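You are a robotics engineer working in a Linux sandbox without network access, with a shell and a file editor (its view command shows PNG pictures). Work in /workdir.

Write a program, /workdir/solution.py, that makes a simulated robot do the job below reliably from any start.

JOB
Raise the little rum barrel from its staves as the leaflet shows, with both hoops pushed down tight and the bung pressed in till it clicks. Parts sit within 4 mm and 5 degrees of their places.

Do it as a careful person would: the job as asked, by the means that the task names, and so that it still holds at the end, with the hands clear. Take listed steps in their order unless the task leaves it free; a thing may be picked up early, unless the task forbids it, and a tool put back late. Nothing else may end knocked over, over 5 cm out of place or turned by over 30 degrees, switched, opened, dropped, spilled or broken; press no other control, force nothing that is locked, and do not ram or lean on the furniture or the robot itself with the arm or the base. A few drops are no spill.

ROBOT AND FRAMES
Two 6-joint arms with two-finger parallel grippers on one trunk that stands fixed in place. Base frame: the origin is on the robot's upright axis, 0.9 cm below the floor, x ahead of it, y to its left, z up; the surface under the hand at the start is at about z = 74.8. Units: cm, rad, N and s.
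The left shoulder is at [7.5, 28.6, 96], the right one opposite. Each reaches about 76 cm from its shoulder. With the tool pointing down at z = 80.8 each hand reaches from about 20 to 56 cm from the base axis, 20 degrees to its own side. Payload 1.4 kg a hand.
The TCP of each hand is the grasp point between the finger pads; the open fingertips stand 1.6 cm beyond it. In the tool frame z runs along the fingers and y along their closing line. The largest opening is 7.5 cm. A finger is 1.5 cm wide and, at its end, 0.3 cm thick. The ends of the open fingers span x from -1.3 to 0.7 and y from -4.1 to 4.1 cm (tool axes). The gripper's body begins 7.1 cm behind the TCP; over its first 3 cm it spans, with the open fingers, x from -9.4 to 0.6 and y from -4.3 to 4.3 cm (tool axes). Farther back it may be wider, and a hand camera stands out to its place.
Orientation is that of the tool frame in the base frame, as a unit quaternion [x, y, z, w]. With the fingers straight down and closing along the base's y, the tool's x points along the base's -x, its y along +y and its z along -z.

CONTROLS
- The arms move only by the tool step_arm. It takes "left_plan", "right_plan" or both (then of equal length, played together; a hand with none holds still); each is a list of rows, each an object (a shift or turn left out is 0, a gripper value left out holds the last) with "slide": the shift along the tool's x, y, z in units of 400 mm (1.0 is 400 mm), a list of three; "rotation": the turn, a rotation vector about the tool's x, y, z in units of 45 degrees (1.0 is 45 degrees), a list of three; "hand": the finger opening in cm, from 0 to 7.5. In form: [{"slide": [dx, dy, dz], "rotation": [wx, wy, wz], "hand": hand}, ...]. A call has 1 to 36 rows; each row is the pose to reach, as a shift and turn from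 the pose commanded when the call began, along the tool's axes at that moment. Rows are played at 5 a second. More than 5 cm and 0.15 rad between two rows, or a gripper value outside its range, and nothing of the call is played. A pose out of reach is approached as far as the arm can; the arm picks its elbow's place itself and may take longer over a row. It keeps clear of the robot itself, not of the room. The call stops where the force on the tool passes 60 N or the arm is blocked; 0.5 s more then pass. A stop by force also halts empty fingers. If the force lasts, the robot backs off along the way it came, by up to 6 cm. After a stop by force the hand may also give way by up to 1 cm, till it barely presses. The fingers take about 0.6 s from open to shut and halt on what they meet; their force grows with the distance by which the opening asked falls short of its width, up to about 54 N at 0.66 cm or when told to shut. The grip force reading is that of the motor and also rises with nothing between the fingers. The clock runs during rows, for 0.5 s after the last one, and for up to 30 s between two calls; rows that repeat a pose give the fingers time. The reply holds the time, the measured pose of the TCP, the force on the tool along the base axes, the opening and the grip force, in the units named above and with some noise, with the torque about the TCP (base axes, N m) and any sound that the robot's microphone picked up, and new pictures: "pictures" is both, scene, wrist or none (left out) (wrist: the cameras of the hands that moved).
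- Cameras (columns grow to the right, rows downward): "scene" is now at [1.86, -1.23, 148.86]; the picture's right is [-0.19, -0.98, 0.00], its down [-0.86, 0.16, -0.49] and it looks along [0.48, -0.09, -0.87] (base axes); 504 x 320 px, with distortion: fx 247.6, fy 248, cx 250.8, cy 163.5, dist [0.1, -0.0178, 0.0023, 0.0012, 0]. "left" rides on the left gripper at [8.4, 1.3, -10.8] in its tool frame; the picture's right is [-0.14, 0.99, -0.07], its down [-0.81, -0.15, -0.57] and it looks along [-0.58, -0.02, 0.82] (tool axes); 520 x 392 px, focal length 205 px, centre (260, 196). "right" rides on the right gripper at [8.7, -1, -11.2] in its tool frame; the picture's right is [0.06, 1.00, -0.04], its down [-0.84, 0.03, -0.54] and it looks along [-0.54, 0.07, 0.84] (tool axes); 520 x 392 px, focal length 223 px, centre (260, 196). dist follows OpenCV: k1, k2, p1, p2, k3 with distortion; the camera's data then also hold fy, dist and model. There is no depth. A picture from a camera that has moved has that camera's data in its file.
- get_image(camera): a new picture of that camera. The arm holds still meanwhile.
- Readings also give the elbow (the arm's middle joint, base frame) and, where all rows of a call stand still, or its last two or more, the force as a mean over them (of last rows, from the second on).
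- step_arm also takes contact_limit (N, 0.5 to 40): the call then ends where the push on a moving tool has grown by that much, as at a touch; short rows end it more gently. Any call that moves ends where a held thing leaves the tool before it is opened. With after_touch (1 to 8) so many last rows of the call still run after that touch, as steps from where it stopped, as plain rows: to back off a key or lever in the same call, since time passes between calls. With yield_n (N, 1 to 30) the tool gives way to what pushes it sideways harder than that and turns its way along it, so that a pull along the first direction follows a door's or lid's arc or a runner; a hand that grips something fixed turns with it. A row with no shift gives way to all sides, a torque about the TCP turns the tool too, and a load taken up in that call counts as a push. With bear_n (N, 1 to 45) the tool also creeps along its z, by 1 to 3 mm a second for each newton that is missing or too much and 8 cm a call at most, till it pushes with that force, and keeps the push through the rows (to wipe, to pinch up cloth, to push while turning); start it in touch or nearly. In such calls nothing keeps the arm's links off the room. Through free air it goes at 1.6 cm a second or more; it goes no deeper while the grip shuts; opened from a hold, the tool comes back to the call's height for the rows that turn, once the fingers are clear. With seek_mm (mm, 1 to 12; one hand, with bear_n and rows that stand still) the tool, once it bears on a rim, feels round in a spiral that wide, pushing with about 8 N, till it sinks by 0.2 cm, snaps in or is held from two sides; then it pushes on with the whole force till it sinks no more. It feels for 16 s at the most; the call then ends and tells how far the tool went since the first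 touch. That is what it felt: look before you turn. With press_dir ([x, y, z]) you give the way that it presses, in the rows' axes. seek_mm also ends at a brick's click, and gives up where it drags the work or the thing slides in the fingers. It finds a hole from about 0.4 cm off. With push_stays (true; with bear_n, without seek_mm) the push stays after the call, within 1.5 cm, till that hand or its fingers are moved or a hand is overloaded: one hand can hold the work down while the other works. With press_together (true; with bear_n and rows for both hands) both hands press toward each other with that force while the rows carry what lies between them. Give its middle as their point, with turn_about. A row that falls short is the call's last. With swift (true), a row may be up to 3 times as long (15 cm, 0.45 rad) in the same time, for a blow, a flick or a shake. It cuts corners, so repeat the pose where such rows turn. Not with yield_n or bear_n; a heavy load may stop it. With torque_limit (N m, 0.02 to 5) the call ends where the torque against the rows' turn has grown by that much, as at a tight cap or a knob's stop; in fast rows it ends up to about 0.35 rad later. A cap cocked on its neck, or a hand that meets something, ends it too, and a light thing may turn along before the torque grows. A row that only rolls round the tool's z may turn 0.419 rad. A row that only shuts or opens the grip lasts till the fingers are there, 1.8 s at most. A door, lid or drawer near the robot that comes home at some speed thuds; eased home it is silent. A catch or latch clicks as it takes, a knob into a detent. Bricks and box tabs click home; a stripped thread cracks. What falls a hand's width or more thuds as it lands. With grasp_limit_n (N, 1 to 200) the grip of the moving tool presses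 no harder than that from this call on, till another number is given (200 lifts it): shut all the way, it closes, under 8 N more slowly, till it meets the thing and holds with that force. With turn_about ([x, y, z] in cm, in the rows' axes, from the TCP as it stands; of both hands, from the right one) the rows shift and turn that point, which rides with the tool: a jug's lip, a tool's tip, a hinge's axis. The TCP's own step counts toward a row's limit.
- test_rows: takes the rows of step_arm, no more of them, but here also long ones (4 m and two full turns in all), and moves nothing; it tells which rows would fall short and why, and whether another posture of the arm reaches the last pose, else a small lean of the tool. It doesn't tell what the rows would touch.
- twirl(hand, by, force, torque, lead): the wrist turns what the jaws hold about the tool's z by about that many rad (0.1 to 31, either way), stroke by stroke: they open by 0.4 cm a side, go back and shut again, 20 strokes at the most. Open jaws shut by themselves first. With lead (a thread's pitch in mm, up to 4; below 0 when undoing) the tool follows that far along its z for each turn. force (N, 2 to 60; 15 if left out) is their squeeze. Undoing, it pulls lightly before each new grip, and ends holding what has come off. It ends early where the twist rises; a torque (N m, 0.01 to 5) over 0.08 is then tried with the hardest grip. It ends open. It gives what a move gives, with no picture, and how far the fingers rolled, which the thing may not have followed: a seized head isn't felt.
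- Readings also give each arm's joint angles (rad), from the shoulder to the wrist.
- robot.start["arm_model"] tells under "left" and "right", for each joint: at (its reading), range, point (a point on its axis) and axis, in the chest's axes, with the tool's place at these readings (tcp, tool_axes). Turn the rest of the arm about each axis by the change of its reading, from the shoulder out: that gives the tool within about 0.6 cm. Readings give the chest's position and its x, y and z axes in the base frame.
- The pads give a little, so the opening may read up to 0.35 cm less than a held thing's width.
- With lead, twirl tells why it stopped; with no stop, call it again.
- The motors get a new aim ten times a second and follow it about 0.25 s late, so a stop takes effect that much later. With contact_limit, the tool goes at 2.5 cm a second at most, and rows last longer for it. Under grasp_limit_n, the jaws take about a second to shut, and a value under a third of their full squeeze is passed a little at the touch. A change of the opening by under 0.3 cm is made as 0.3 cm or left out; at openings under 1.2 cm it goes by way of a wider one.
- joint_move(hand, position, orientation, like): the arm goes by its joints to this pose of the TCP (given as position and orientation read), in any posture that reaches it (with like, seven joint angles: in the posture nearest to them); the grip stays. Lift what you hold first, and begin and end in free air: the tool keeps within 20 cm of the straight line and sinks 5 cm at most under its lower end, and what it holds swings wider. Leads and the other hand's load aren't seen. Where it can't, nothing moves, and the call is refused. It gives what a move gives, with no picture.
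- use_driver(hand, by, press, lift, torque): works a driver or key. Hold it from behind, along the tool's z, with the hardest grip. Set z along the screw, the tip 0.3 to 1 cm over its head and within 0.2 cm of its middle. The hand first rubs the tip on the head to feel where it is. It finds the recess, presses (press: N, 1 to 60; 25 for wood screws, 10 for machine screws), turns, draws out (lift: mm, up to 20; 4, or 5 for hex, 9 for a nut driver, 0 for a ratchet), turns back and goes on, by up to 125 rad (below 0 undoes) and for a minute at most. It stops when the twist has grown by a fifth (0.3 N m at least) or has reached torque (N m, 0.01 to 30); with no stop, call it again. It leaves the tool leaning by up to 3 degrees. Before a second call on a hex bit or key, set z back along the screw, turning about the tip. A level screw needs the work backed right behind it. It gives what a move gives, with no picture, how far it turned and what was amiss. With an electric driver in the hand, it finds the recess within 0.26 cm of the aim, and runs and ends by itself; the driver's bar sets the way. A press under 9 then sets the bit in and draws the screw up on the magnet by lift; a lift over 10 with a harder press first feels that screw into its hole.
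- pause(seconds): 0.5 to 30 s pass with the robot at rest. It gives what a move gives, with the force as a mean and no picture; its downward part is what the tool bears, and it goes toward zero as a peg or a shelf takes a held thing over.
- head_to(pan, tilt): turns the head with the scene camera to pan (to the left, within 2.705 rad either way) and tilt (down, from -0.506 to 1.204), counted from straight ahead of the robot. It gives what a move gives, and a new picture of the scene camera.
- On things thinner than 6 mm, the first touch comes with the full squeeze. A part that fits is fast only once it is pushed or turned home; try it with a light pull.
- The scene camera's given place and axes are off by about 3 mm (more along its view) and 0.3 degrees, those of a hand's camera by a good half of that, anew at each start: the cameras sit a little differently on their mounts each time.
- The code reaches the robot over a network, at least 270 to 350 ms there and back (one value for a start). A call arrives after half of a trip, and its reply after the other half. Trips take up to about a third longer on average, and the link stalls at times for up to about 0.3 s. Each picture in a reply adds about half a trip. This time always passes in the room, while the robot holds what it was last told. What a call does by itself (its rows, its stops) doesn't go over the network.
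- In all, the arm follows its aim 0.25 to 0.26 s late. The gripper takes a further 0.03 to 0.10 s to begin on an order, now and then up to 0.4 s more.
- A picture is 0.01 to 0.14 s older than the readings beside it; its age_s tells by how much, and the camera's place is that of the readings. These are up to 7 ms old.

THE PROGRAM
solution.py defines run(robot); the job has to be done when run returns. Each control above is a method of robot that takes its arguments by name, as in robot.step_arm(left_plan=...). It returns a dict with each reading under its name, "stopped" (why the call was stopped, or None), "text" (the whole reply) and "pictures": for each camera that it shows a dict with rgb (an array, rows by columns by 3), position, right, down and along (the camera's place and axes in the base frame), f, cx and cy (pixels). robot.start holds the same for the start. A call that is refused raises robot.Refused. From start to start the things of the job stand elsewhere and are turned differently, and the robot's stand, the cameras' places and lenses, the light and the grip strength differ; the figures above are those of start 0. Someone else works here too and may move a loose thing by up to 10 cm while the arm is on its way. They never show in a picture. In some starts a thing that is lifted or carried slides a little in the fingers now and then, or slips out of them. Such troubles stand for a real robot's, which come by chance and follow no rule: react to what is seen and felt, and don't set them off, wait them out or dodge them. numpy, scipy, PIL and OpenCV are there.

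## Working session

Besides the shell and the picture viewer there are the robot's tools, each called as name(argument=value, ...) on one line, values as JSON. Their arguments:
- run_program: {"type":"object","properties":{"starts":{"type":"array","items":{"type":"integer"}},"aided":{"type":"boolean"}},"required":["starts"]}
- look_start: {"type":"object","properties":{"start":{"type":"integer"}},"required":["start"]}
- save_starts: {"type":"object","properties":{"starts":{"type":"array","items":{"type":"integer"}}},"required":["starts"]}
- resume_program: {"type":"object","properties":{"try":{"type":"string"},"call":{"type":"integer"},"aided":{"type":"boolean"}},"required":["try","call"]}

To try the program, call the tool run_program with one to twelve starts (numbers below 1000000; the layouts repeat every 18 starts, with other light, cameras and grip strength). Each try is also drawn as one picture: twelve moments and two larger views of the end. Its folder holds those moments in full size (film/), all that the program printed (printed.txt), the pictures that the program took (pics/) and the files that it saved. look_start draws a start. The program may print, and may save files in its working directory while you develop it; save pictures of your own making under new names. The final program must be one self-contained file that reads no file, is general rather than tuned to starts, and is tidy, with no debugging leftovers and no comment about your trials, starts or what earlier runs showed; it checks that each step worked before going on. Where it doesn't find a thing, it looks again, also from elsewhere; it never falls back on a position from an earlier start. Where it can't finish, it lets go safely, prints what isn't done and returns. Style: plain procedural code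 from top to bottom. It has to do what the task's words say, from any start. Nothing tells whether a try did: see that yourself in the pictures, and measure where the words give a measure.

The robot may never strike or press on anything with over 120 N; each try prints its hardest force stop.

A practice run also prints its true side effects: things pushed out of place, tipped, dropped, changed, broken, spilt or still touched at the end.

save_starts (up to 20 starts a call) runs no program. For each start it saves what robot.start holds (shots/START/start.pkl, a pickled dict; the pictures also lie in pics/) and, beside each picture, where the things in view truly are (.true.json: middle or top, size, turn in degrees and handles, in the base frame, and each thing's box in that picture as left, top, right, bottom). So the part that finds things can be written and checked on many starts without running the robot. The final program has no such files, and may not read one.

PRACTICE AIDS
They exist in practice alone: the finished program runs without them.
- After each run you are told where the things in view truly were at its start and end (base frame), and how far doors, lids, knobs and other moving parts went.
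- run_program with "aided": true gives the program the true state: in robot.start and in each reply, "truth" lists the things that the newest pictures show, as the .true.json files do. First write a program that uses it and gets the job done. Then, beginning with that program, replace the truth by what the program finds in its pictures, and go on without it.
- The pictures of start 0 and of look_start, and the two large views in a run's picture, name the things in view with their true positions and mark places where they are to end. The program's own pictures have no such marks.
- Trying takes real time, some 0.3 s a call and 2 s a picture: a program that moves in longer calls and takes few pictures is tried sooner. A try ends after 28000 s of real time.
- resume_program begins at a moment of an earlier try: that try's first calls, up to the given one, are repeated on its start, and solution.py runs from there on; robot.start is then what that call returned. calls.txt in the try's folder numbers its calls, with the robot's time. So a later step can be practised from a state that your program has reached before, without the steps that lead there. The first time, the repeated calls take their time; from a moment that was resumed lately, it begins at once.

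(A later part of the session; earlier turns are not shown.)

```bash
cd /workdir && cat src/6_finding.py
```

```text
# ---------------------------------------------------------------- finding the things

STAVES = ("oak stave", "tap stave")
KINDS = (["foot", "leaflet"] + ["stave block"] * 2 + ["head"] + ["oak stave"] * 8
         + ["bung block", "wide hoop", "small hoop", "bung"])
ROUND = ("wide hoop", "small hoop", "bung")
YAW_RANGE = {"foot": 0.4, "head": 0.4, "bung block": 0.8, "leaflet": 0.6, "stave block": 1.6} | dict.fromkeys(ROUND, 0.01)
FROM_EDGE = {kind: shape["radius"] / 5 for kind, shape in SHAPES.items()} | {"leaflet": -6}      # of the table, at least
END_FOR_END = spin(EX, np.pi)
BOTH_WAYS = (pose(), END_FOR_END)
CELL = 0.5
IN_SHADE = np.array([STEEL, WALNUT, FELT, FELT, FELT, WALNUT, FELT, PAPER])     # what each paint may look like there
LEVEL, ANY_WAY = np.array([0.01, 0.01, 0.15, 1.2, 1.2, 0.15]), np.array([0.2, 0.2, 0.15, 0.8, 0.8, 0.6])


def known(w, *but):
    return [thing for thing in w["things"] if thing["T"] is not None and not any(thing is other for other in but)]


def loose(w, *kinds):
    return [thing for thing in known(w) if thing["kind"] in kinds and thing["seat"] is None]


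def the(w, kind):
    return next(thing for thing in w["things"] if thing["kind"] == kind)


def site_of(w):
    """Where on the table the foot stands, or last stood."""
    foot = the(w, "foot")
    return (foot["was"] if foot["T"] is None else foot["T"])[:2, 3]


def skin(w, thing):
    return apply(thing["T"], w["size"] * SHAPES[thing["kind"]]["skin"])


def find_table(w, views):
    """Notes the table's tone in each camera, and for each cell of the plan how far inside the table's edge it is."""
    for hand, arm in w["arms"].items():
        seen = [plan_view(view, tones(view["smooth"]), w["table"], 1.0)[plan_view(view, bluish(view), w["table"], 1.0) > 0]
                for view in views if view["hand"] == hand]
        arm["table tone"] = np.median(np.concatenate(seen), 0)
    bare = layer(views, [likeness(w, view)[TABLE] * view["clear"] for view in views], w["table"]) > 0.4
    _, patches, facts, _ = cv2.connectedComponentsWithStats(cv2.morphologyEx(bare.astype(np.uint8), cv2.MORPH_OPEN, np.ones((3, 3))))
    top = np.zeros(bare.shape, np.uint8)
    cv2.fillConvexPoly(top, cv2.convexHull(cv2.findNonZero(np.uint8((patches > 0) & (facts[patches, -1] > 300)))), 1)
    w["inside"] = CELL * (cv2.distanceTransform(top, cv2.DIST_L2, 5) - cv2.distanceTransform(1 - top, cv2.DIST_L2, 5))


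def inside_table(w, points):
    return sample(w["inside"] + 99, (points[..., 1::-1] - AREA[0, ::-1]) / CELL) - 99


def layer(views, images, height):
    """The mean, from 0 to 1, of what the views' images show at each cell of the plan at this height."""
    total, count = sum(plan_view(view, cv2.merge([image, 255 * view["clear"]]), height, CELL).astype(np.float32)
                       for view, image in zip(views, images)).transpose(2, 0, 1)
    return total / (count + 100)


def painted(w, view, things):
    """The paint that each pixel of the view should show."""
    outlines, planes, paints = faces_in_view(w, view, things)
    image = np.full(view["clear"].shape, TABLE, np.uint8)
    for face in np.argsort(dot(planes, rays(view, outlines.mean(1)))):
        cv2.fillConvexPoly(image, np.round(outlines[face]).astype(np.int32), int(paints[face]))
    return image


def unexplained(w, view, things, covered):
    """The view's likeness to each paint and, as a last layer, the pixels that these things don't account for.

    Where they may be covered, they account only for the pixels that have their colour."""
    like, paint = likeness(w, view), painted(w, view, things)
    done = paint != TABLE
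    if covered:
        done &= (np.take_along_axis(like, np.minimum(paint, PAPER)[None], 0)[0] > 60) | (paint > PAPER)
    free = view["clear"] > cv2.morphologyEx(np.uint8(done), cv2.MORPH_CLOSE, np.ones((5, 5)))
    return np.r_[np.where(free, like, np.minimum(like, 70) * view["clear"]), free[None]]


def probes(w, kind, turn, count):
    """Points on the side of a thing that is up when it is turned so, with their normals, paints and weights."""
    shape = SHAPES[kind]
    normal, paint = shape["normal"][shape["skin face"]], shape["paint"][shape["skin face"]]
    usable = (paint < BRASS) & (True if turn is None else (normal @ turn[2] > 0.1) & (shape["skin"] @ turn[2] < 8.5))
    paints = np.unique(paint[usable])
    picks = [w["dice"].choice(np.flatnonzero(usable & (paint == one)), count // len(paints)) for one in paints]
    weight = np.concatenate([np.full(len(pick), np.sqrt(np.sum(usable & (paint == one)))) for one, pick in zip(paints, picks)])
    picks = np.concatenate(picks)
    return w["size"] * shape["skin"][picks], normal[picks], paint[picks], weight / weight.sum()


def attitudes(kind):
    """The ways in which such a thing may lie: its turn, and how far above the table."""
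    if kind in STAVES:
        return [(spin(EY, np.pi / 2 + pitch) @ spin(EZ, roll), lift) for roll in (0, -0.6, 0.6, -1.2, 1.2, -1.9, 1.9, np.pi)
                for pitch, lift in ((0, 0), (0, 1.5), (0, 3), (0.2, 0), (0.2, 1.5), (0.4, 0))]
    if kind.endswith("block"):
        return [(pose(), 0), (spin(EY, np.pi / 2), 0), (spin(EY, np.pi), 0)]
    return [(pose(), 0)] + [(spin(EY, tilt), 0) for tilt in (1.11, np.pi / 2) if kind == "bung"]


def rough_places(w, views, images, kind, count):
    """The poses on the table at which the colours in all views agree best with such a thing."""
    paints = [paint for paint in np.unique(SHAPES[kind]["paint"]) if paint < BRASS]
    heights = np.arange(0, 8.5, 0.75)
    volume = np.pad([[layer(views, [image[paint] for image in images], w["table"] + height) for height in heights]
                     for paint in paints], ((0, 0), (0, 0), (60, 60), (60, 60)))
    steps = np.array(volume.strides) // volume.itemsize
    likely = cv2.dilate(volume.max((0, 1))[60:-60, 60:-60], np.ones([27 if kind in HOOPS else 17] * 2)) > 0.4
    cells = np.argwhere(likely & (w["inside"] > FROM_EDGE[kind]))
    cells = cells[(cells % (1 if kind in ROUND else 2) == 0).all(1)]
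    best, poses = np.zeros(len(cells)), np.zeros((len(cells), 4, 4))
    for attitude, lift in attitudes(kind):
        body = apply(attitude, w["size"] * SHAPES[kind]["skin"])
        points, _, paint, weight = probes(w, kind, attitude[:3, :3], 120 if kind == "leaflet" else 36)
        points = apply(attitude, points)
        beside = np.repeat(points, 8, 0) + 2 * unit(w["dice"].normal(size=(8 * len(points), 3)) * [1, 1, 0])
        beside = w["dice"].choice(beside[cKDTree(body[:, :2]).query(beside[:, :2])[0] > 0.6], len(points) // 2)
        points, weight = np.r_[points, beside], np.r_[weight, np.full(len(beside), -0.6 / len(beside))]
        paint = np.searchsorted(paints, np.r_[paint, np.full(len(beside), paint[weight.argmax()])])
        most = YAW_RANGE.get(kind, 3.14) if attitude[2, 2] ** 2 > 0.9 else 3.14
        for yaw in np.arange(-most, most, np.pi / 18):
            T = shift(0, 0, lift - body[:, 2].min()) @ spin(EZ, yaw)
            x, y, z = np.round(apply(T, points) / [CELL, CELL, heights[1]]).astype(int).T
            score = volume.ravel()[((cells + 60) @ steps[2:])[:, None] + np.c_[paint, z.clip(0, len(heights) - 1), x, y] @ steps] @ weight.astype(np.float32)
            poses[score > best], best = T @ attitude, np.maximum(score, best)
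    poses[:, :3, 3] += np.c_[AREA[0] + CELL * cells, np.full(len(cells), w["table"])]
    return list(poses[peaks(cells, best, 0.15, count)])


def peaks(cells, scores, least, count):
    chosen = []
    while len(chosen) < count and scores.max(initial=0) > least:
        chosen.append(scores.argmax())
        scores = scores * (norm(cells - cells[chosen[-1]]) * CELL > 3)
    return chosen


def standing_places(w, views, images):
    """Poses of staves that seem to stand on end."""
    wood = [image[[OAK, CHAR, WALNUT, FELT]].max(0) for image in images]
    tall = np.mean([cv2.dilate(layer(views, wood, w["table"] + height), np.ones((2, 2))) for height in (4, 7, 10, 13)], 0)
    cells, probe, places = np.argwhere(w["inside"] > 2), probes(w, "oak stave", None, 160), []
    for cell in cells[peaks(cells, (tall - 0.5 * cv2.blur(tall, (21, 21)))[w["inside"] > 2], 0.42, 3)]:
        yaw, out, aside = grid(np.arange(0, 6.2, 0.3), [-0.3, 0.5, 1.3], [-1, 0, 1])
        poses = shift(*AREA[0] + CELL * cell, w["table"] + 8.2) @ spin(EZ, yaw) @ shift(out, aside)
        scores = colour_scores(w, views, images, "oak stave", poses, probe)
        places += [poses[scores.argmax()]] if scores.max() > 0.3 else []
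    slot, yaw = grid(BLOCK_SLOTS, [-np.pi / 2, np.pi / 2])
    slots = {"stave block": shift(0, w["size"] * slot) @ spin(EZ, yaw) @ shift(*w["size"] * np.array([1.31, 0, 7])) @ spin(EY, 0.03),
             "foot": stave_seat(w, np.arange(0, 8, 0.5 if the(w, "foot")["seat"] is None else 1), lean=0.02)}
    for poses in [thing["T"] @ slots[thing["kind"]] for thing in known(w) if thing["kind"] in slots and thing["T"][2, 2] > 0.9]:
        places += list(poses[colour_scores(w, views, images, "oak stave", poses, probe) > 0.3])
    return places


def colour_scores(w, views, images, kind, poses, probe):
    """For each pose, from 0 to 1: how well the pictures show the thing's paints there, and other ones around it."""
    shape, turns = SHAPES[kind], poses[:, :3, :3].transpose(0, 2, 1)
    points, normals, paint, weight = probe
    rim = np.linspace(0, len(shape["edge"]) - 1, 100).astype(int)
    rim_normals = shape["normal"][shape["edge faces"][:, rim]]
    points = apply(poses, np.r_[points, w["size"] * shape["edge"][rim] + 0.5 * unit(rim_normals.sum(0))]).astype(np.float32)
    normals, rim_normals = (normals @ turns).astype(np.float32), (rim_normals[:, None] @ turns).astype(np.float32)
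    paint = np.r_[paint, shape["paint"][shape["edge faces"][0, rim]]]
    shaded = np.where(np.pad(normals[..., 2] < 0.45, ((0, 0), (0, 100))), IN_SHADE[paint], paint)
    sums = np.array([[0], [0.05], [1], [2]]) + np.zeros(len(poses))
    for view, image in zip(views, images):
        sight = points - view["T"][:3, 3].astype(np.float32)
        u, v = np.moveaxis(np.clip(pixels(view, sight @ view["T"][:3, :3].astype(np.float32)) + 0.5, 0,
                                   np.array(image.shape[:0:-1]) - 1).astype(int), -1, 0)
        like, clear = np.maximum(image[paint, v, u], image[shaded, v, u]) / np.float32(255), image[-1, v, u]
        shown = np.maximum(-dot(unit(sight[:, :-100]), normals), 0) * np.maximum(clear[:, :-100], 0.15)
        outline = np.not_equal(*(dot(rim_normals, sight[:, -100:]) < 0)) * clear[:, -100:]
        sums += [shown * np.where(clear, like, 0.3)[:, :-100] @ weight, shown @ weight, dot(outline, like[:, -100:]), outline.sum(1)]
    return sums[0] / sums[1] * (1 - 0.7 * sums[2] / sums[3])


def search_colours(w, views, images, thing, spread):
    """Moves a thing, by about this spread, to where its colours fit best. Gives that score."""
    probe = probes(w, thing["kind"], None, 160)
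    middle, scatter = np.zeros(6), np.eye(6)
    for _ in range(8):
        tries = w["dice"].multivariate_normal(middle, scatter, 80)
        poses = pose(spin(tries[:, :3] * spread[:3])[:, :3, :3] @ thing["T"][:3, :3], thing["T"][:3, 3] + tries[:, 3:] * spread[3:])
        scores = colour_scores(w, views, images, thing["kind"], poses, probe)
        good = tries[np.argsort(0.002 * dot(tries, tries) - scores)[:12]]
        middle, scatter = good.mean(0), 0.8 * (good - middle).T @ (good - middle) / len(good) + 0.1 * scatter
    thing["T"] = nudged(thing["T"], middle * spread)
    return scores.max()


def views_of(views, point, count):
    """The numbers of the views that show this place best."""
    around = point + 4 * np.transpose(grid([-1, 0, 1], [-1, 0, 1], [0]))
    merit = np.array([sample(view["clear"], pixels(view, apply(inverse(view["T"]), around))).mean()
                      / norm(view["T"][:3, 3] - point) for view in views])
    return [k for k in np.argsort(-merit)[:count] if merit[k] >= 0.3 * merit.max()]


def overlap(w, thing, other):
    """The share of a thing's skin that lies on the other's."""
    return np.mean(cKDTree(skin(w, other)).query(skin(w, thing)[::5], distance_upper_bound=0.5)[0] < 0.5)


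def floating(w, thing, others, gap):
    """Whether a thing would lie neither well on the table, within this gap, nor on or near any of the others."""
    own = skin(w, thing)[::5]
    return (inside_table(w, thing["T"][:3, 3]) < FROM_EDGE[thing["kind"]] and thing["kind"] != "leaflet"
            or own[:, 2].min() > w["table"] + gap and all(cdist(own, skin(w, other)[::3]).min() > 1 for other in others))


def try_place(w, views, images, kind, T, others, spread):
    """Fits such a thing from this rough pose on. Its merit tells how well colours and edges bear it out."""
    guess = {"kind": kind, "T": T}
    chosen = views_of(views, T[:3, 3], 7)
    views, images = [views[k] for k in chosen], [images[k] for k in chosen]
    guess["colour"] = search_colours(w, views, images, guess, spread)
    others = [other for other in others if norm(other["T"][:3, 3] - T[:3, 3]) < 25]
    guess["support"] = settle(w, views, guess, others, (16, 10, 5) if kind == "leaflet" else (8, 5, 3, 2), spread)
    guess["merit"] = (guess["colour"] + 2 * guess["support"]) / 3 + 0.2 * (kind == "leaflet")
    return guess


def find_things(w, views, kinds, keenness=0):
    """Looks in these views for such things whose place is not known; the keener, the more places it tries."""
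    for kind in dict.fromkeys(kinds):
        lost = [thing for thing in w["things"] if thing["T"] is None and thing["kind"] == kind]
        if not lost:
            continue
        images = [unexplained(w, view, known(w), kind != "bung") for view in views]
        for image in images if keenness else ():
            image[OAK:-1] = np.maximum(image[OAK:-1], (255 - image[TABLE]) // 4 * (1 + keenness) * image[-1])
        places = rough_places(w, views, images, kind, len(lost) + 3 + 5 * keenness)
        if kind in STAVES:
            places = standing_places(w, views, images) + places
        if kind == "bung":
            places += [shift(*apply(T, 1.8 * EZ)[:2], w["table"]) for T in places if T[2, 2] < 0.9]
        if kind in SEAT_HEIGHTS and the(w, "foot")["T"] is not None and "was" in lost[0]:
            poses = on_the_way_down(w, kind, 5 if kind == "wide hoop" else 1.6, lost[0]["was"])
            places += list(poses[np.argsort(-colour_scores(w, views, images, kind, poses, probes(w, kind, None, 160)))[:4]])
        if kind == "leaflet":
            places = [T @ pose(np.eye(3) * scale / w["size"]) for T in places[:2] for scale in (1.0, 1.05, 1.1)]
        places += [thing["was"] @ shift(*step * (EZ if kind in STAVES else EY)) for thing in lost if "was" in thing
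                   for step in (0, -2.5, 2.5)]
        guesses = []
        for T in places:
            if kind in ("leaflet", "bung") or sum(guess["merit"] > 0.72 for guess in guesses) < len(lost):
                level = keenness < 1 if kind == "foot" else kind not in PARTS or T[2, 2] > 0.9 and T[2, 3] < w["table"] + 5
                guess = try_place(w, views, images, kind, T, known(w), LEVEL if level else ANY_WAY)
                twins = [other for other in guesses + known(w) if overlap(w, guess, other) > 0.3 and other.get("seat") != "head"]
                if all(guess["merit"] > twin.get("merit", np.inf) for twin in twins):
                    guesses = [other for other in guesses if not any(other is twin for twin in twins)] + [guess]
        for guess in guesses:
            others = known(w) + [other for other in guesses if other is not guess and other["merit"] > 0.5]
            guess["merit"] -= 0.3 * floating(w, guess, others, 1.5 + 1.5 * keenness)
        guesses.sort(key=lambda guess: -guess["merit"])
        w["dbg"].append((kind, [(g["colour"], g["support"], g.get("margin", 0)) for g in guesses]))  # DEV
        for thing, guess in zip(lost, guesses):
            if guess["merit"] > 0.6 - 0.05 * keenness:
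                put(w, thing, guess["T"], [0.02] * 3 + [0.3] * 3)
                if "was" in thing and norm(thing["was"][:3, 3] - thing["T"][:3, 3]) > 2.5:
                    thing["missed"].clear()


def end_signs(w, views, thing):
    """By how much a stave fits the views better as it is believed to be than end for end."""
    views = [views[k] for k in views_of(views, thing["T"][:3, 3], 7)]
    others = [other for other in known(w, thing) if norm(other["T"][:3, 3] - thing["T"][:3, 3]) < 25]
    same, turned = (settle(w, views, {"kind": "oak stave", "T": thing["T"] @ turn}, others, (4, 2, 2), ANY_WAY / 3) for turn in BOTH_WAYS)
    return same - turned


def put(w, thing, T, spread):
    """Believes the thing to be at this pose, give or take the spread."""
    thing["T"], hand = T, holder(w, thing)
    forget(w, thing["terms"], spread)
    if hand:
        w["arms"][hand]["grip"] = inverse(tool(w, hand)) @ T


def lose(thing):
    thing.update(was=thing["T"], T=None, seat=None, sought=0, ends=0, tap=np.zeros(2), kind=thing["kind"].replace("tap", "oak"))


def tap_signs(w, views, things):
    """For each of these staves, both ways round: how often the views show brass where its tap would be, less how often none."""
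    points = np.concatenate([apply(thing["T"] @ turn, w["size"] * TAP_POINTS) for thing in things for turn in BOTH_WAYS])
    plain = [thing | {"kind": thing["kind"].replace("tap", "oak")} for thing in known(w)]
    signs = -10.0 * (points[:, 2] < w["table"] - 0.6) * (inside_table(w, points) > 0)
    for view in views:
        ahead, eye = apply(inverse(view["T"]), points), view["T"][:3, 3]
        spots = pixels(view, ahead)
        depth, _ = first_hits(view, faces_in_view(w, view, plain), spots)
        behind = eye + (points - eye) * (w["table"] - eye[2]) / np.minimum(points[:, 2:] - eye[2], -0.01)
        paint, tone = painted(w, view, plain), tones(view["smooth"]) - w["arms"][view["hand"]]["table tone"]
        bare, oak = (sample(cv2.erode(np.uint8(paint == one), np.ones((7, 7))), spots) for one in (TABLE, OAK))
        warmth = sample(cv2.dilate(tone @ np.float32([0, 0.4, 1]), np.ones((3, 3))), spots)
        glints = sample(cv2.morphologyEx(tone[..., 0], cv2.MORPH_GRADIENT, np.ones((5, 5))), spots)
        brass = np.where(oak, np.minimum(2 * glints - 0.5, 0.5), np.clip(5 * (warmth - 0.3), -1, bare * (inside_table(w, behind) > 2)))
        signs += sample(view["clear"], spots) * (depth > ahead[:, 2]) * (ahead[:, 2] > 2) * brass
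    return signs.reshape(len(things), 2, -1).mean(2)


def study_staves(w, views, things):
    """Adds what the views tell about which way round these staves are and which has the tap. Tells whether a belief changed."""
    changed, things = False, [thing for thing in things if thing["kind"] in STAVES]
    for thing, signs in zip(things, tap_signs(w, views, things) if things else ()):
        thing["tap"] = thing["tap"] + signs
        thing["ends"] += end_signs(w, views, thing) + 0.1 * signs.clip(0, 2) @ [1, -1]
        if thing["ends"] < 0:
            put(w, thing, thing["T"] @ END_FOR_END, ANY_WAY / 4)
            thing["ends"], thing["tap"], changed = -thing["ends"], thing["tap"][::-1], True
    staves = [thing for thing in known(w) if thing["kind"] in STAVES]
    for thing in staves:
        kind = STAVES[bool(thing is max(staves, key=lambda one: one["tap"][0]) and (thing["tap"][0] > -1 or len(staves) == 8))]
        thing["kind"], changed = kind, changed or kind != thing["kind"]
    say("  study", *["%s %d %.1f/%.1f" % (t["kind"][0], 100 * t["ends"], *t["tap"]) for t in things]) if DEV.get("live") else 0  # DEV
    return changed


def take_stock(w, views):
    """Checks the things against these views, and finds those that are missing or have been moved.
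    A missing hoop may cover the barrel, so it is sought before the parts in their places are doubted."""
    for keenness in range(4):
        fit_world(w, views, (4, 2), PLAY, 60)
        covered = keenness == 0 and any(the(w, kind)["T"] is None for kind in HOOPS)
        for thing in known(w, the(w, "leaflet")):
            least = 0.35 * (not covered) if thing["seat"] is not None else 0.5 if thing["kind"] in HOOPS else 0.73
            if keenness < 2 and thing["support"] < least and thing["shown"] > 40 and not holder(w, thing):
                lose(thing)
        if keenness == 3 or len(known(w)) == len(KINDS):
            break
        find_things(w, views, KINDS, keenness)
    study_staves(w, views, loose(w, *STAVES))


def find_size(w, views):
    """Finds the size that the parts come in, from the staves."""
    find_things(w, views, ["oak stave"])
    forget(w, [SIZE_TERM], 0.05)
    fit_world(w, views, (8, 6, 4, 3), PLAY / 3, 45)
    for thing in known(w):
        lose(thing)
```

```bash
cd /workdir && cat src/7_moving.py
```

```text
# ---------------------------------------------------------------- keeping clear of things

AIR = np.array([1.7, 1.6, 2.8, 1.8, 1.6])      # gaps kept on the way from place to place; the last is from the table's edge
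PARKED = np.array([-0.45, -0.1, 1.6, 1.2, 1.57, 0])
DRAWN_IN = np.array([0.3, 0.25, 2.25, 0.95, 1.57, 0])
JOINT_WEIGHT = np.array([1.5, 1.5, 1.2, 0.8, 0.7, 0.5])
BALL_MARGIN = np.r_[np.tile(np.interp(FINGER_BALLS[:, 2], [-7, -1], [0.4, 0]), 2), [0.4] * len(PALM_BALLS), [1.0] * 10]
CAMERA_BALL = len(BALL_MARGIN) - 11


def hull(w, thing):
    """Points on a thing's skin and edges, with a berth around the tap."""
    shape = SHAPES[thing["kind"]]
    berth = (0.5 * (shape["paint"] == BRASS)[:, None] * shape["normal"])[shape["skin face"]]
    return apply(thing["T"], w["size"] * np.r_[shape["skin"] + berth, shape["edge"][shape["crease"]]])


def scene_for(w, hand, opening=None, without=(), alone=False):
    """What this arm has to keep clear of, and what it carries."""
    arm, other = w["arms"][hand], w["arms"][OTHER[hand]]
    points = [hull(w, thing)[::4 if thing["kind"] == "leaflet" else 1]
              for thing in known(w, arm["held"], other["held"] if alone else None, *without)]
    points = np.concatenate(points + [np.zeros((1, 3))])
    scene = {"hand": hand, "opening": arm["opening"] if opening is None else opening, "load": np.zeros((0, 3)),
             "points": cKDTree(points, balanced_tree=False), "floor": w["table"], "misread": joint_errors(w, hand, DRAWN_IN),
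             "other": None if alone else arm_balls(OTHER[hand], joints(w, OTHER[hand]), other["opening"])}
    return carrying(w, scene, arm["held"], arm["grip"]) if arm["held"] else scene


def carrying(w, scene, thing, in_hand):
    points = SHAPES[thing["kind"]]["edge"]
    return scene | {"load": apply(in_hand, w["size"] * points[np.linspace(0, len(points) - 1, 90).astype(int)])}


def body_gaps(points):
    """How far these points are from the room that the robot keeps for its own body: chest plate, mast and shoulders."""
    x, y, z = np.moveaxis(points, -1, 0)
    beyond = np.array([[x - 16, x - 10, np.hypot(x - 6, abs(y) - 30) - 5.5], [z - 88, abs(y) - 11, z - 100]]).clip(0)
    return np.hypot(*beyond).min(0)


def gaps_around(scene, q):
    """For each posture: how far the arm is from the things and from all else, then the same for its load, up to 3 cm."""
    centres, radii = arm_balls(scene["hand"], q, scene["opening"])
    load, upper_arm = apply(tool_pose(scene["hand"], q), scene["load"]), centres[:, -2]
    centres, radii = np.concatenate([centres, load], 1), np.r_[radii + BALL_MARGIN, np.zeros(load.shape[1])]
    things, rest = np.zeros(centres.shape[:2]), centres[..., 2] - scene["floor"]
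    as_read = np.concatenate([arm_balls(scene["hand"], q - scene["misread"], scene["opening"] + 2.5)[0], load], 1)
    rest = np.minimum(rest, body_gaps(np.array([centres + 1.5 * EX, as_read])).min(0))
    rest[:, CAMERA_BALL] = np.minimum(rest[:, CAMERA_BALL], norm(centres[:, CAMERA_BALL] - upper_arm) - 4)
    for group, reach in ((radii < 1, 4), (radii >= 1, 9)):
        things[:, group] = scene["points"].query(centres[:, group], eps=0.03, distance_upper_bound=reach)[0]
    if scene["other"]:
        apart = cdist(centres.reshape(-1, 3), scene["other"][0]) - scene["other"][1]
        rest = np.minimum(rest, apart.min(1).reshape(rest.shape))
    return np.concatenate([part.min(-1, initial=3.0) for part in np.split(np.array([things, rest]) - radii, [len(BALL_MARGIN)], -1)]).T


def clearance(scene, q):
    q = np.reshape(q, (-1, 6))
    return np.concatenate([gaps_around(scene, q[first:first + 1000]).min(1) for first in range(0, len(q), 1000)])


def joint_line(start, goal, step):
    return np.linspace(start, goal, int(norm((goal - start) * JOINT_WEIGHT) / step) + 2)


def tool_line(start, goal, step):
    change = difference(goal, start)
    shares = np.linspace(0, 1, int(max(norm(change[3:]), 15 * norm(change[:3])) / step) + 2)[1:]
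    return np.array([nudged(start, share * change) for share in shares])


def plan_route(w, scene, start, goal):
    """Postures that lead from start to goal through free air, with any load kept over the table."""
    def air(q):
        inside = inside_table(w, apply(tool_pose(scene["hand"], q), scene["load"]).mean(1)) - 1 if len(scene["load"]) else np.full(len(q), 3.0)
        return np.c_[gaps_around(scene, q), inside]

    def passable(q):
        away = [end.min() + care * (end - end.min()) + 4 * norm((q - at) * JOINT_WEIGHT)[:, None] for end, at in zip(ends, (start, goal))]
        return (air(q) >= np.minimum(np.minimum(*away), 0.4 + care * (AIR - 0.4))).all(1)

    ends, trees = air(np.array([start, goal])) - 0.15, ([[start]], [[goal]])       # each entry of a tree is a route from that end
    for round_number in range(70):
        care = np.interp(round_number, [12, 60], [1, 0])
        tips = [np.array([route[-1] for route in tree]) for tree in trees]
        apart = cdist(tips[0] * JOINT_WEIGHT, tips[1] * JOINT_WEIGHT)
        for _ in range(min(round_number * 3 + 1, 6)):
            a, b = np.unravel_index(np.argmin(apart + w["dice"].uniform(0, 9, (len(apart), 1)) + w["dice"].uniform(0, 9, len(apart.T))), apart.shape)
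            if passable(joint_line(tips[0][a], tips[1][b], 0.04)).all():
                route, short = trees[0][a] + trees[1][b][::-1], [0]
                while short[-1] < len(route) - 1:
                    short.append(next(k for k in range(len(route) - 1, 0, -1)
                                      if k == short[-1] + 1 or passable(joint_line(route[short[-1]], route[k], 0.04)).all()))
                return [route[k] for k in short]
        for tree, tip in zip(trees, tips):
            aims = w["dice"].choice(tip, 30) + w["dice"].normal([0, -0.5, 0, 0, 0, 0], 1 / JOINT_WEIGHT, (30, 6)) * w["dice"].uniform(0.05, 0.7, (30, 1))
            aims = aims.clip(JOINT_LOW + 0.15, JOINT_HIGH - 0.15)
            nearest = cdist(aims * JOINT_WEIGHT, tip * JOINT_WEIGHT).argmin(1)
            step = (aims - tip[nearest]) / np.maximum(norm((aims - tip[nearest]) * JOINT_WEIGHT) / 0.4, 1)[:, None]
            lines = tip[nearest] + np.linspace(0.1, 1, 10)[:, None, None] * step
            free = passable(lines.reshape(-1, 6)).reshape(10, -1).cumprod(0).sum(0)
            tree.extend([tree[nearest[k]] + [lines[free[k] - 2, k]] for k in np.flatnonzero(free > 1)])
    raise RuntimeError("no free way for the %s arm" % scene["hand"])


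def postures(w, hand, poses):
    """True joint angles for these tool poses, and how far the motors then are from their stops."""
    q = joints_for(hand, poses)
    made_up = q - joints_for(hand, shift(*-root_shift(w, hand)) @ poses)
    read = q - w["arms"][hand]["errors"][:6] - made_up / np.maximum(abs(made_up).max(-1, keepdims=True) / MOST_MADE_UP, 1)
    return q, np.minimum(joint_room(read), joint_room(q + [0, 0, 0.1, 0, 0, 0]))


# ---------------------------------------------------------------- moving and looking

def play_rows(w, hand, commands, opening=None, **manner):
    arm = w["arms"][hand]
    rows = [{"slide": (step[:3, 3] / 40).tolist(), "rotation": (Rotation.from_matrix(step[:3, :3]).as_rotvec() / EIGHTH).tolist()}
            for step in inverse(arm["command"]) @ commands]
    if opening is not None:
        rows[0]["hand"] = float(np.clip(opening, 0, 7.5))
    reply = w["robot"].step_arm(**{hand + "_plan": rows}, **manner)
    note_readings(w, reply)
    DEV['cmd'] = commands[-1]; dev_reply(w, hand, reply)  # DEV
    short = "out of reach" in reply["text"]
    arm.update(command=commands[-1], adrift=arm["adrift"] or short)
    if reply["stopped"] or short and not (arm["push"].any() or set_command(w, hand, commands[-1])):
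        arm.update(command=read_pose(reply, hand), adrift=True, push=0 * EZ)
        set_command(w, hand, arm["command"])
        check_hold(w, hand)
        raise RuntimeError("the %s arm was stopped: %s" % (hand, reply["stopped"] or "out of reach"))


def strain(w, hand, q, push):
    """How far the soft joints' commands have to lead them, to push so with the fingertips, or with a held thing that they also bear."""
    arm, T = w["arms"][hand], tool_pose(hand, q)
    if arm["held"]:
        return (push + WEIGHTS[arm["held"]["kind"]] * EZ) @ jacobian(hand, q, (T @ arm["grip"])[:3, 3])[3:] / STIFFNESS
    return push @ jacobian(hand, q, apply(T, FINGERTIP * EZ))[3:] / STIFFNESS


def follow(w, hand, path, opening=None, push=0 * EZ):
    """Goes through these true postures, leading each joint by what friction, load and push hold back."""
    arm = w["arms"][hand]
    at, way, lead, commands = arm["read"], arm["way"], np.zeros(6), [arm["command"]]
    errors = joint_errors(w, hand, at)
    for q, arm["push"] in zip(path, np.linspace(arm["push"] * push.any(), push, len(path) + 1)[1:]):
        errors = joint_errors(w, hand, q - joint_errors(w, hand, q - errors, way), way)
        way, lead = np.clip(way + (q - errors - at) / 0.003, -1, 1), np.clip(lead + 2.5 * (q - errors - at), -LAG, LAG)
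        at = q - errors
        motors = np.clip(at + lead + strain(w, hand, q, arm["push"]), JOINT_LOW - 0.02, JOINT_HIGH + 0.02)
        commands.extend(tool_line(commands[-1], tool_pose(hand, motors), 2.1))
    arm["aim"] = at  # DEV
    for first in range(1, len(commands), 36):
        play_rows(w, hand, commands[first:first + 36], opening)


def glide(w, hand, *poses, step=0.7, push=0 * EZ):
    """Moves the tool along straight lines through these poses."""
    line = np.concatenate([tool_line(a, b, step) for a, b in zip((tool(w, hand),) + poses, poses)])
    path, room = postures(w, hand, np.repeat(line, 1 + push.any() * 4 // len(line), 0))
    if room.min() < -0.05:
        raise RuntimeError("out of the %s arm's reach" % hand)
    follow(w, hand, path, push=push)


def bear(w, hand, push, *poses):
    """Pushes with this force while the tool passes over these poses, at whatever height it has got to."""
    sunk = tool(w, hand)[2, 3] - poses[0][2, 3]
    glide(w, hand, *shift(0, 0, sunk) @ poses, step=0.3, push=push)


def push_down(w, hand, T, force):
    """Pushes down at this pose. What would take too long a lead of the joints, the robot's own pressing adds,
    along the way in which the soft arm has to be led for a straight push."""
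    arm, q = w["arms"][hand], joints(w, hand)
    give = strain(w, hand, q, -EZ) - strain(w, hand, q, 0 * EZ)
    if not arm["adrift"] or not arm["push"].any():
        bear(w, hand, -min(force, 0.24 / abs(give).max(), 13 / norm(jacobian(hand, q, T[:3, 3])[3:] @ give)) * EZ, T)
    aim, missing = arm["command"], force + arm["push"][2]
    if missing > 2 or arm["adrift"]:
        turn, way = np.split(difference(tool_pose(hand, joints_for(hand, aim) + give), aim), 2)
        arm.update(adrift=True, push=-force * EZ)
        say("  creep", unit(way), np.degrees(missing * turn))  # DEV
        play_rows(w, hand, [nudged(aim, np.r_[share * missing * turn, 0, 0, 0]) for share in np.linspace(0.1, 3, 30).clip(max=1)],
                  bear_n=float(np.clip(-unit(way)[2] * force, 1, 45)), push_stays=True, press_dir=(unit(way) @ aim[:3, :3]).tolist())


def ease_off(w, hand):
    """Ends a push, with the tool staying where it is."""
    w["arms"][hand]["push"] = 0 * EZ
    if not set_command(w, hand, tool_pose(hand, w["arms"][hand]["read"])):
        glide(w, hand, tool(w, hand))


def travel(w, hand, goal, opening=None):
    """Takes the arm to a posture through free air."""
    arm = w["arms"][hand]
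    scene = scene_for(w, hand, max(opening or 0, arm["opening"]))
    route = plan_route(w, scene, joints(w, hand), goal)
    path = np.concatenate([joint_line(a, b, 0.075) for a, b in zip(route, route[1:])])
    arm["trim"] = np.zeros(3)
    follow(w, hand, path, opening)
    if abs(arm["read"] - joints_for(hand, arm["command"])).max() > 0.12:
        ease_off(w, hand)
        raise RuntimeError("the %s arm was held up on its way" % hand)
    set_command(w, hand, arm["command"])
    check_hold(w, hand)


def set_command(w, hand, T):
    """Gives the arm an absolute aim, from which later rows are counted."""
    try:
        reply = w["robot"].joint_move(hand=hand, position=T[:3, 3].tolist(),
                                      orientation=Rotation.from_matrix(T[:3, :3]).as_quat().tolist())
    except w["robot"].Refused as refusal:
        print("refused", refusal)  # DEV
        return False
    note_readings(w, reply)
    w["arms"][hand].update(command=read_pose(reply, hand) if reply["stopped"] else T, adrift=bool(reply["stopped"]))
    return not reply["stopped"]


def set_fingers(w, hand, opening):
    play_rows(w, hand, [w["arms"][hand]["command"]] * 2, opening)


def check_hold(w, hand):
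    arm = w["arms"][hand]
    if arm["held"] and arm["opening"] < min(arm["width"] / 4, 0.3):
        thing, arm["held"] = arm["held"], None
        lose(thing)
        raise RuntimeError("the %s slipped out of the %s hand" % (thing["kind"], hand))


def picture(w, hand):
    reply = w["robot"].get_image(camera=hand)
    note_readings(w, reply)
    return new_view(w, hand, reply["pictures"][hand]) | {"call": DEV["n"]}  # DEV
    return new_view(w, hand, reply["pictures"][hand])


def look(w, *hands, reaches=(8, 4, 2)):
    """Takes pictures with these hands and corrects all beliefs by them."""
    views = [picture(w, hand) for hand in hands]
    for thing in known(w):
        forget(w, thing["terms"], np.repeat([0.015, 0.12] if holder(w, thing) else [0.002, 0.02], 3), 1.0)
    fit_world(w, views, reaches, PLAY / 4, 42)
    dev_look(w, views)  # DEV
    return views


def viewpoints(w, hand, point, distances, slopes):
    """Postures in which this hand's camera has the point in the free part of its picture, and the cameras' poses."""
    bearing, slope, distance, roll, aside = grid(np.arange(0, 6.2, 0.35), slopes, distances, np.arange(0, 6.2, 0.4), [-0.35, 0, 0.35])
    cameras = (shift(*point) @ spin(EZ, bearing) @ spin(EY, np.pi / 2 + slope) @ shift(0, 0, -distance) @ spin(EZ, roll)
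               @ spin(EY, aside) @ spin(EX, -0.33))
    q, room = postures(w, hand, cameras @ inverse(mount(w, hand)))
    return q[room > 0.08], cameras[room > 0.08]


def first_clear(w, scene, q, cost, air):
    """The cheapest of these postures that has so much air around it."""
    order = np.argsort(cost)[:1500]
    for first in range(0, len(order), 50):
        clear = clearance(scene, q[order[first:first + 50]]) >= air
        if clear.any():
            return q[order[first + clear.argmax()]]
    return None


def watch(w, hand, point, working, facing=0 * EX):
    """Takes this hand to where its camera sees the point while the other arm is in the working postures."""
    centres, radii = arm_balls(OTHER[hand], working, 4)
    centres, radii = centres[:, radii > 1].reshape(-1, 3), np.tile(radii[radii > 1], len(working))
    q, cameras = viewpoints(w, hand, point, (20, 24, 29, 35), (0.35, 0.6, 0.85))
    sight = cameras[:, :3, 3] - point
    hidden = sum((cdist(point + share * sight, centres) < radii + 1).any(1) for share in (0.3, 0.45, 0.6, 0.8))
    alike = abs(unit(sight) @ unit((tool_pose(OTHER[hand], working[-1]) @ mount(w, OTHER[hand]))[:3, 3] - point))
    cost = norm(sight) / 12 + 2 * hidden + alike - 0.8 * unit(sight) @ facing + 0.15 * norm((q - joints(w, hand)) * JOINT_WEIGHT)
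    scene = scene_for(w, hand)
    scene["other"] = (np.r_[scene["other"][0], centres, [point]], np.r_[scene["other"][1], radii + 2, 7])
    best = first_clear(w, scene, q, cost, 2.5)
    travel(w, hand, PARKED if best is None else best)
```

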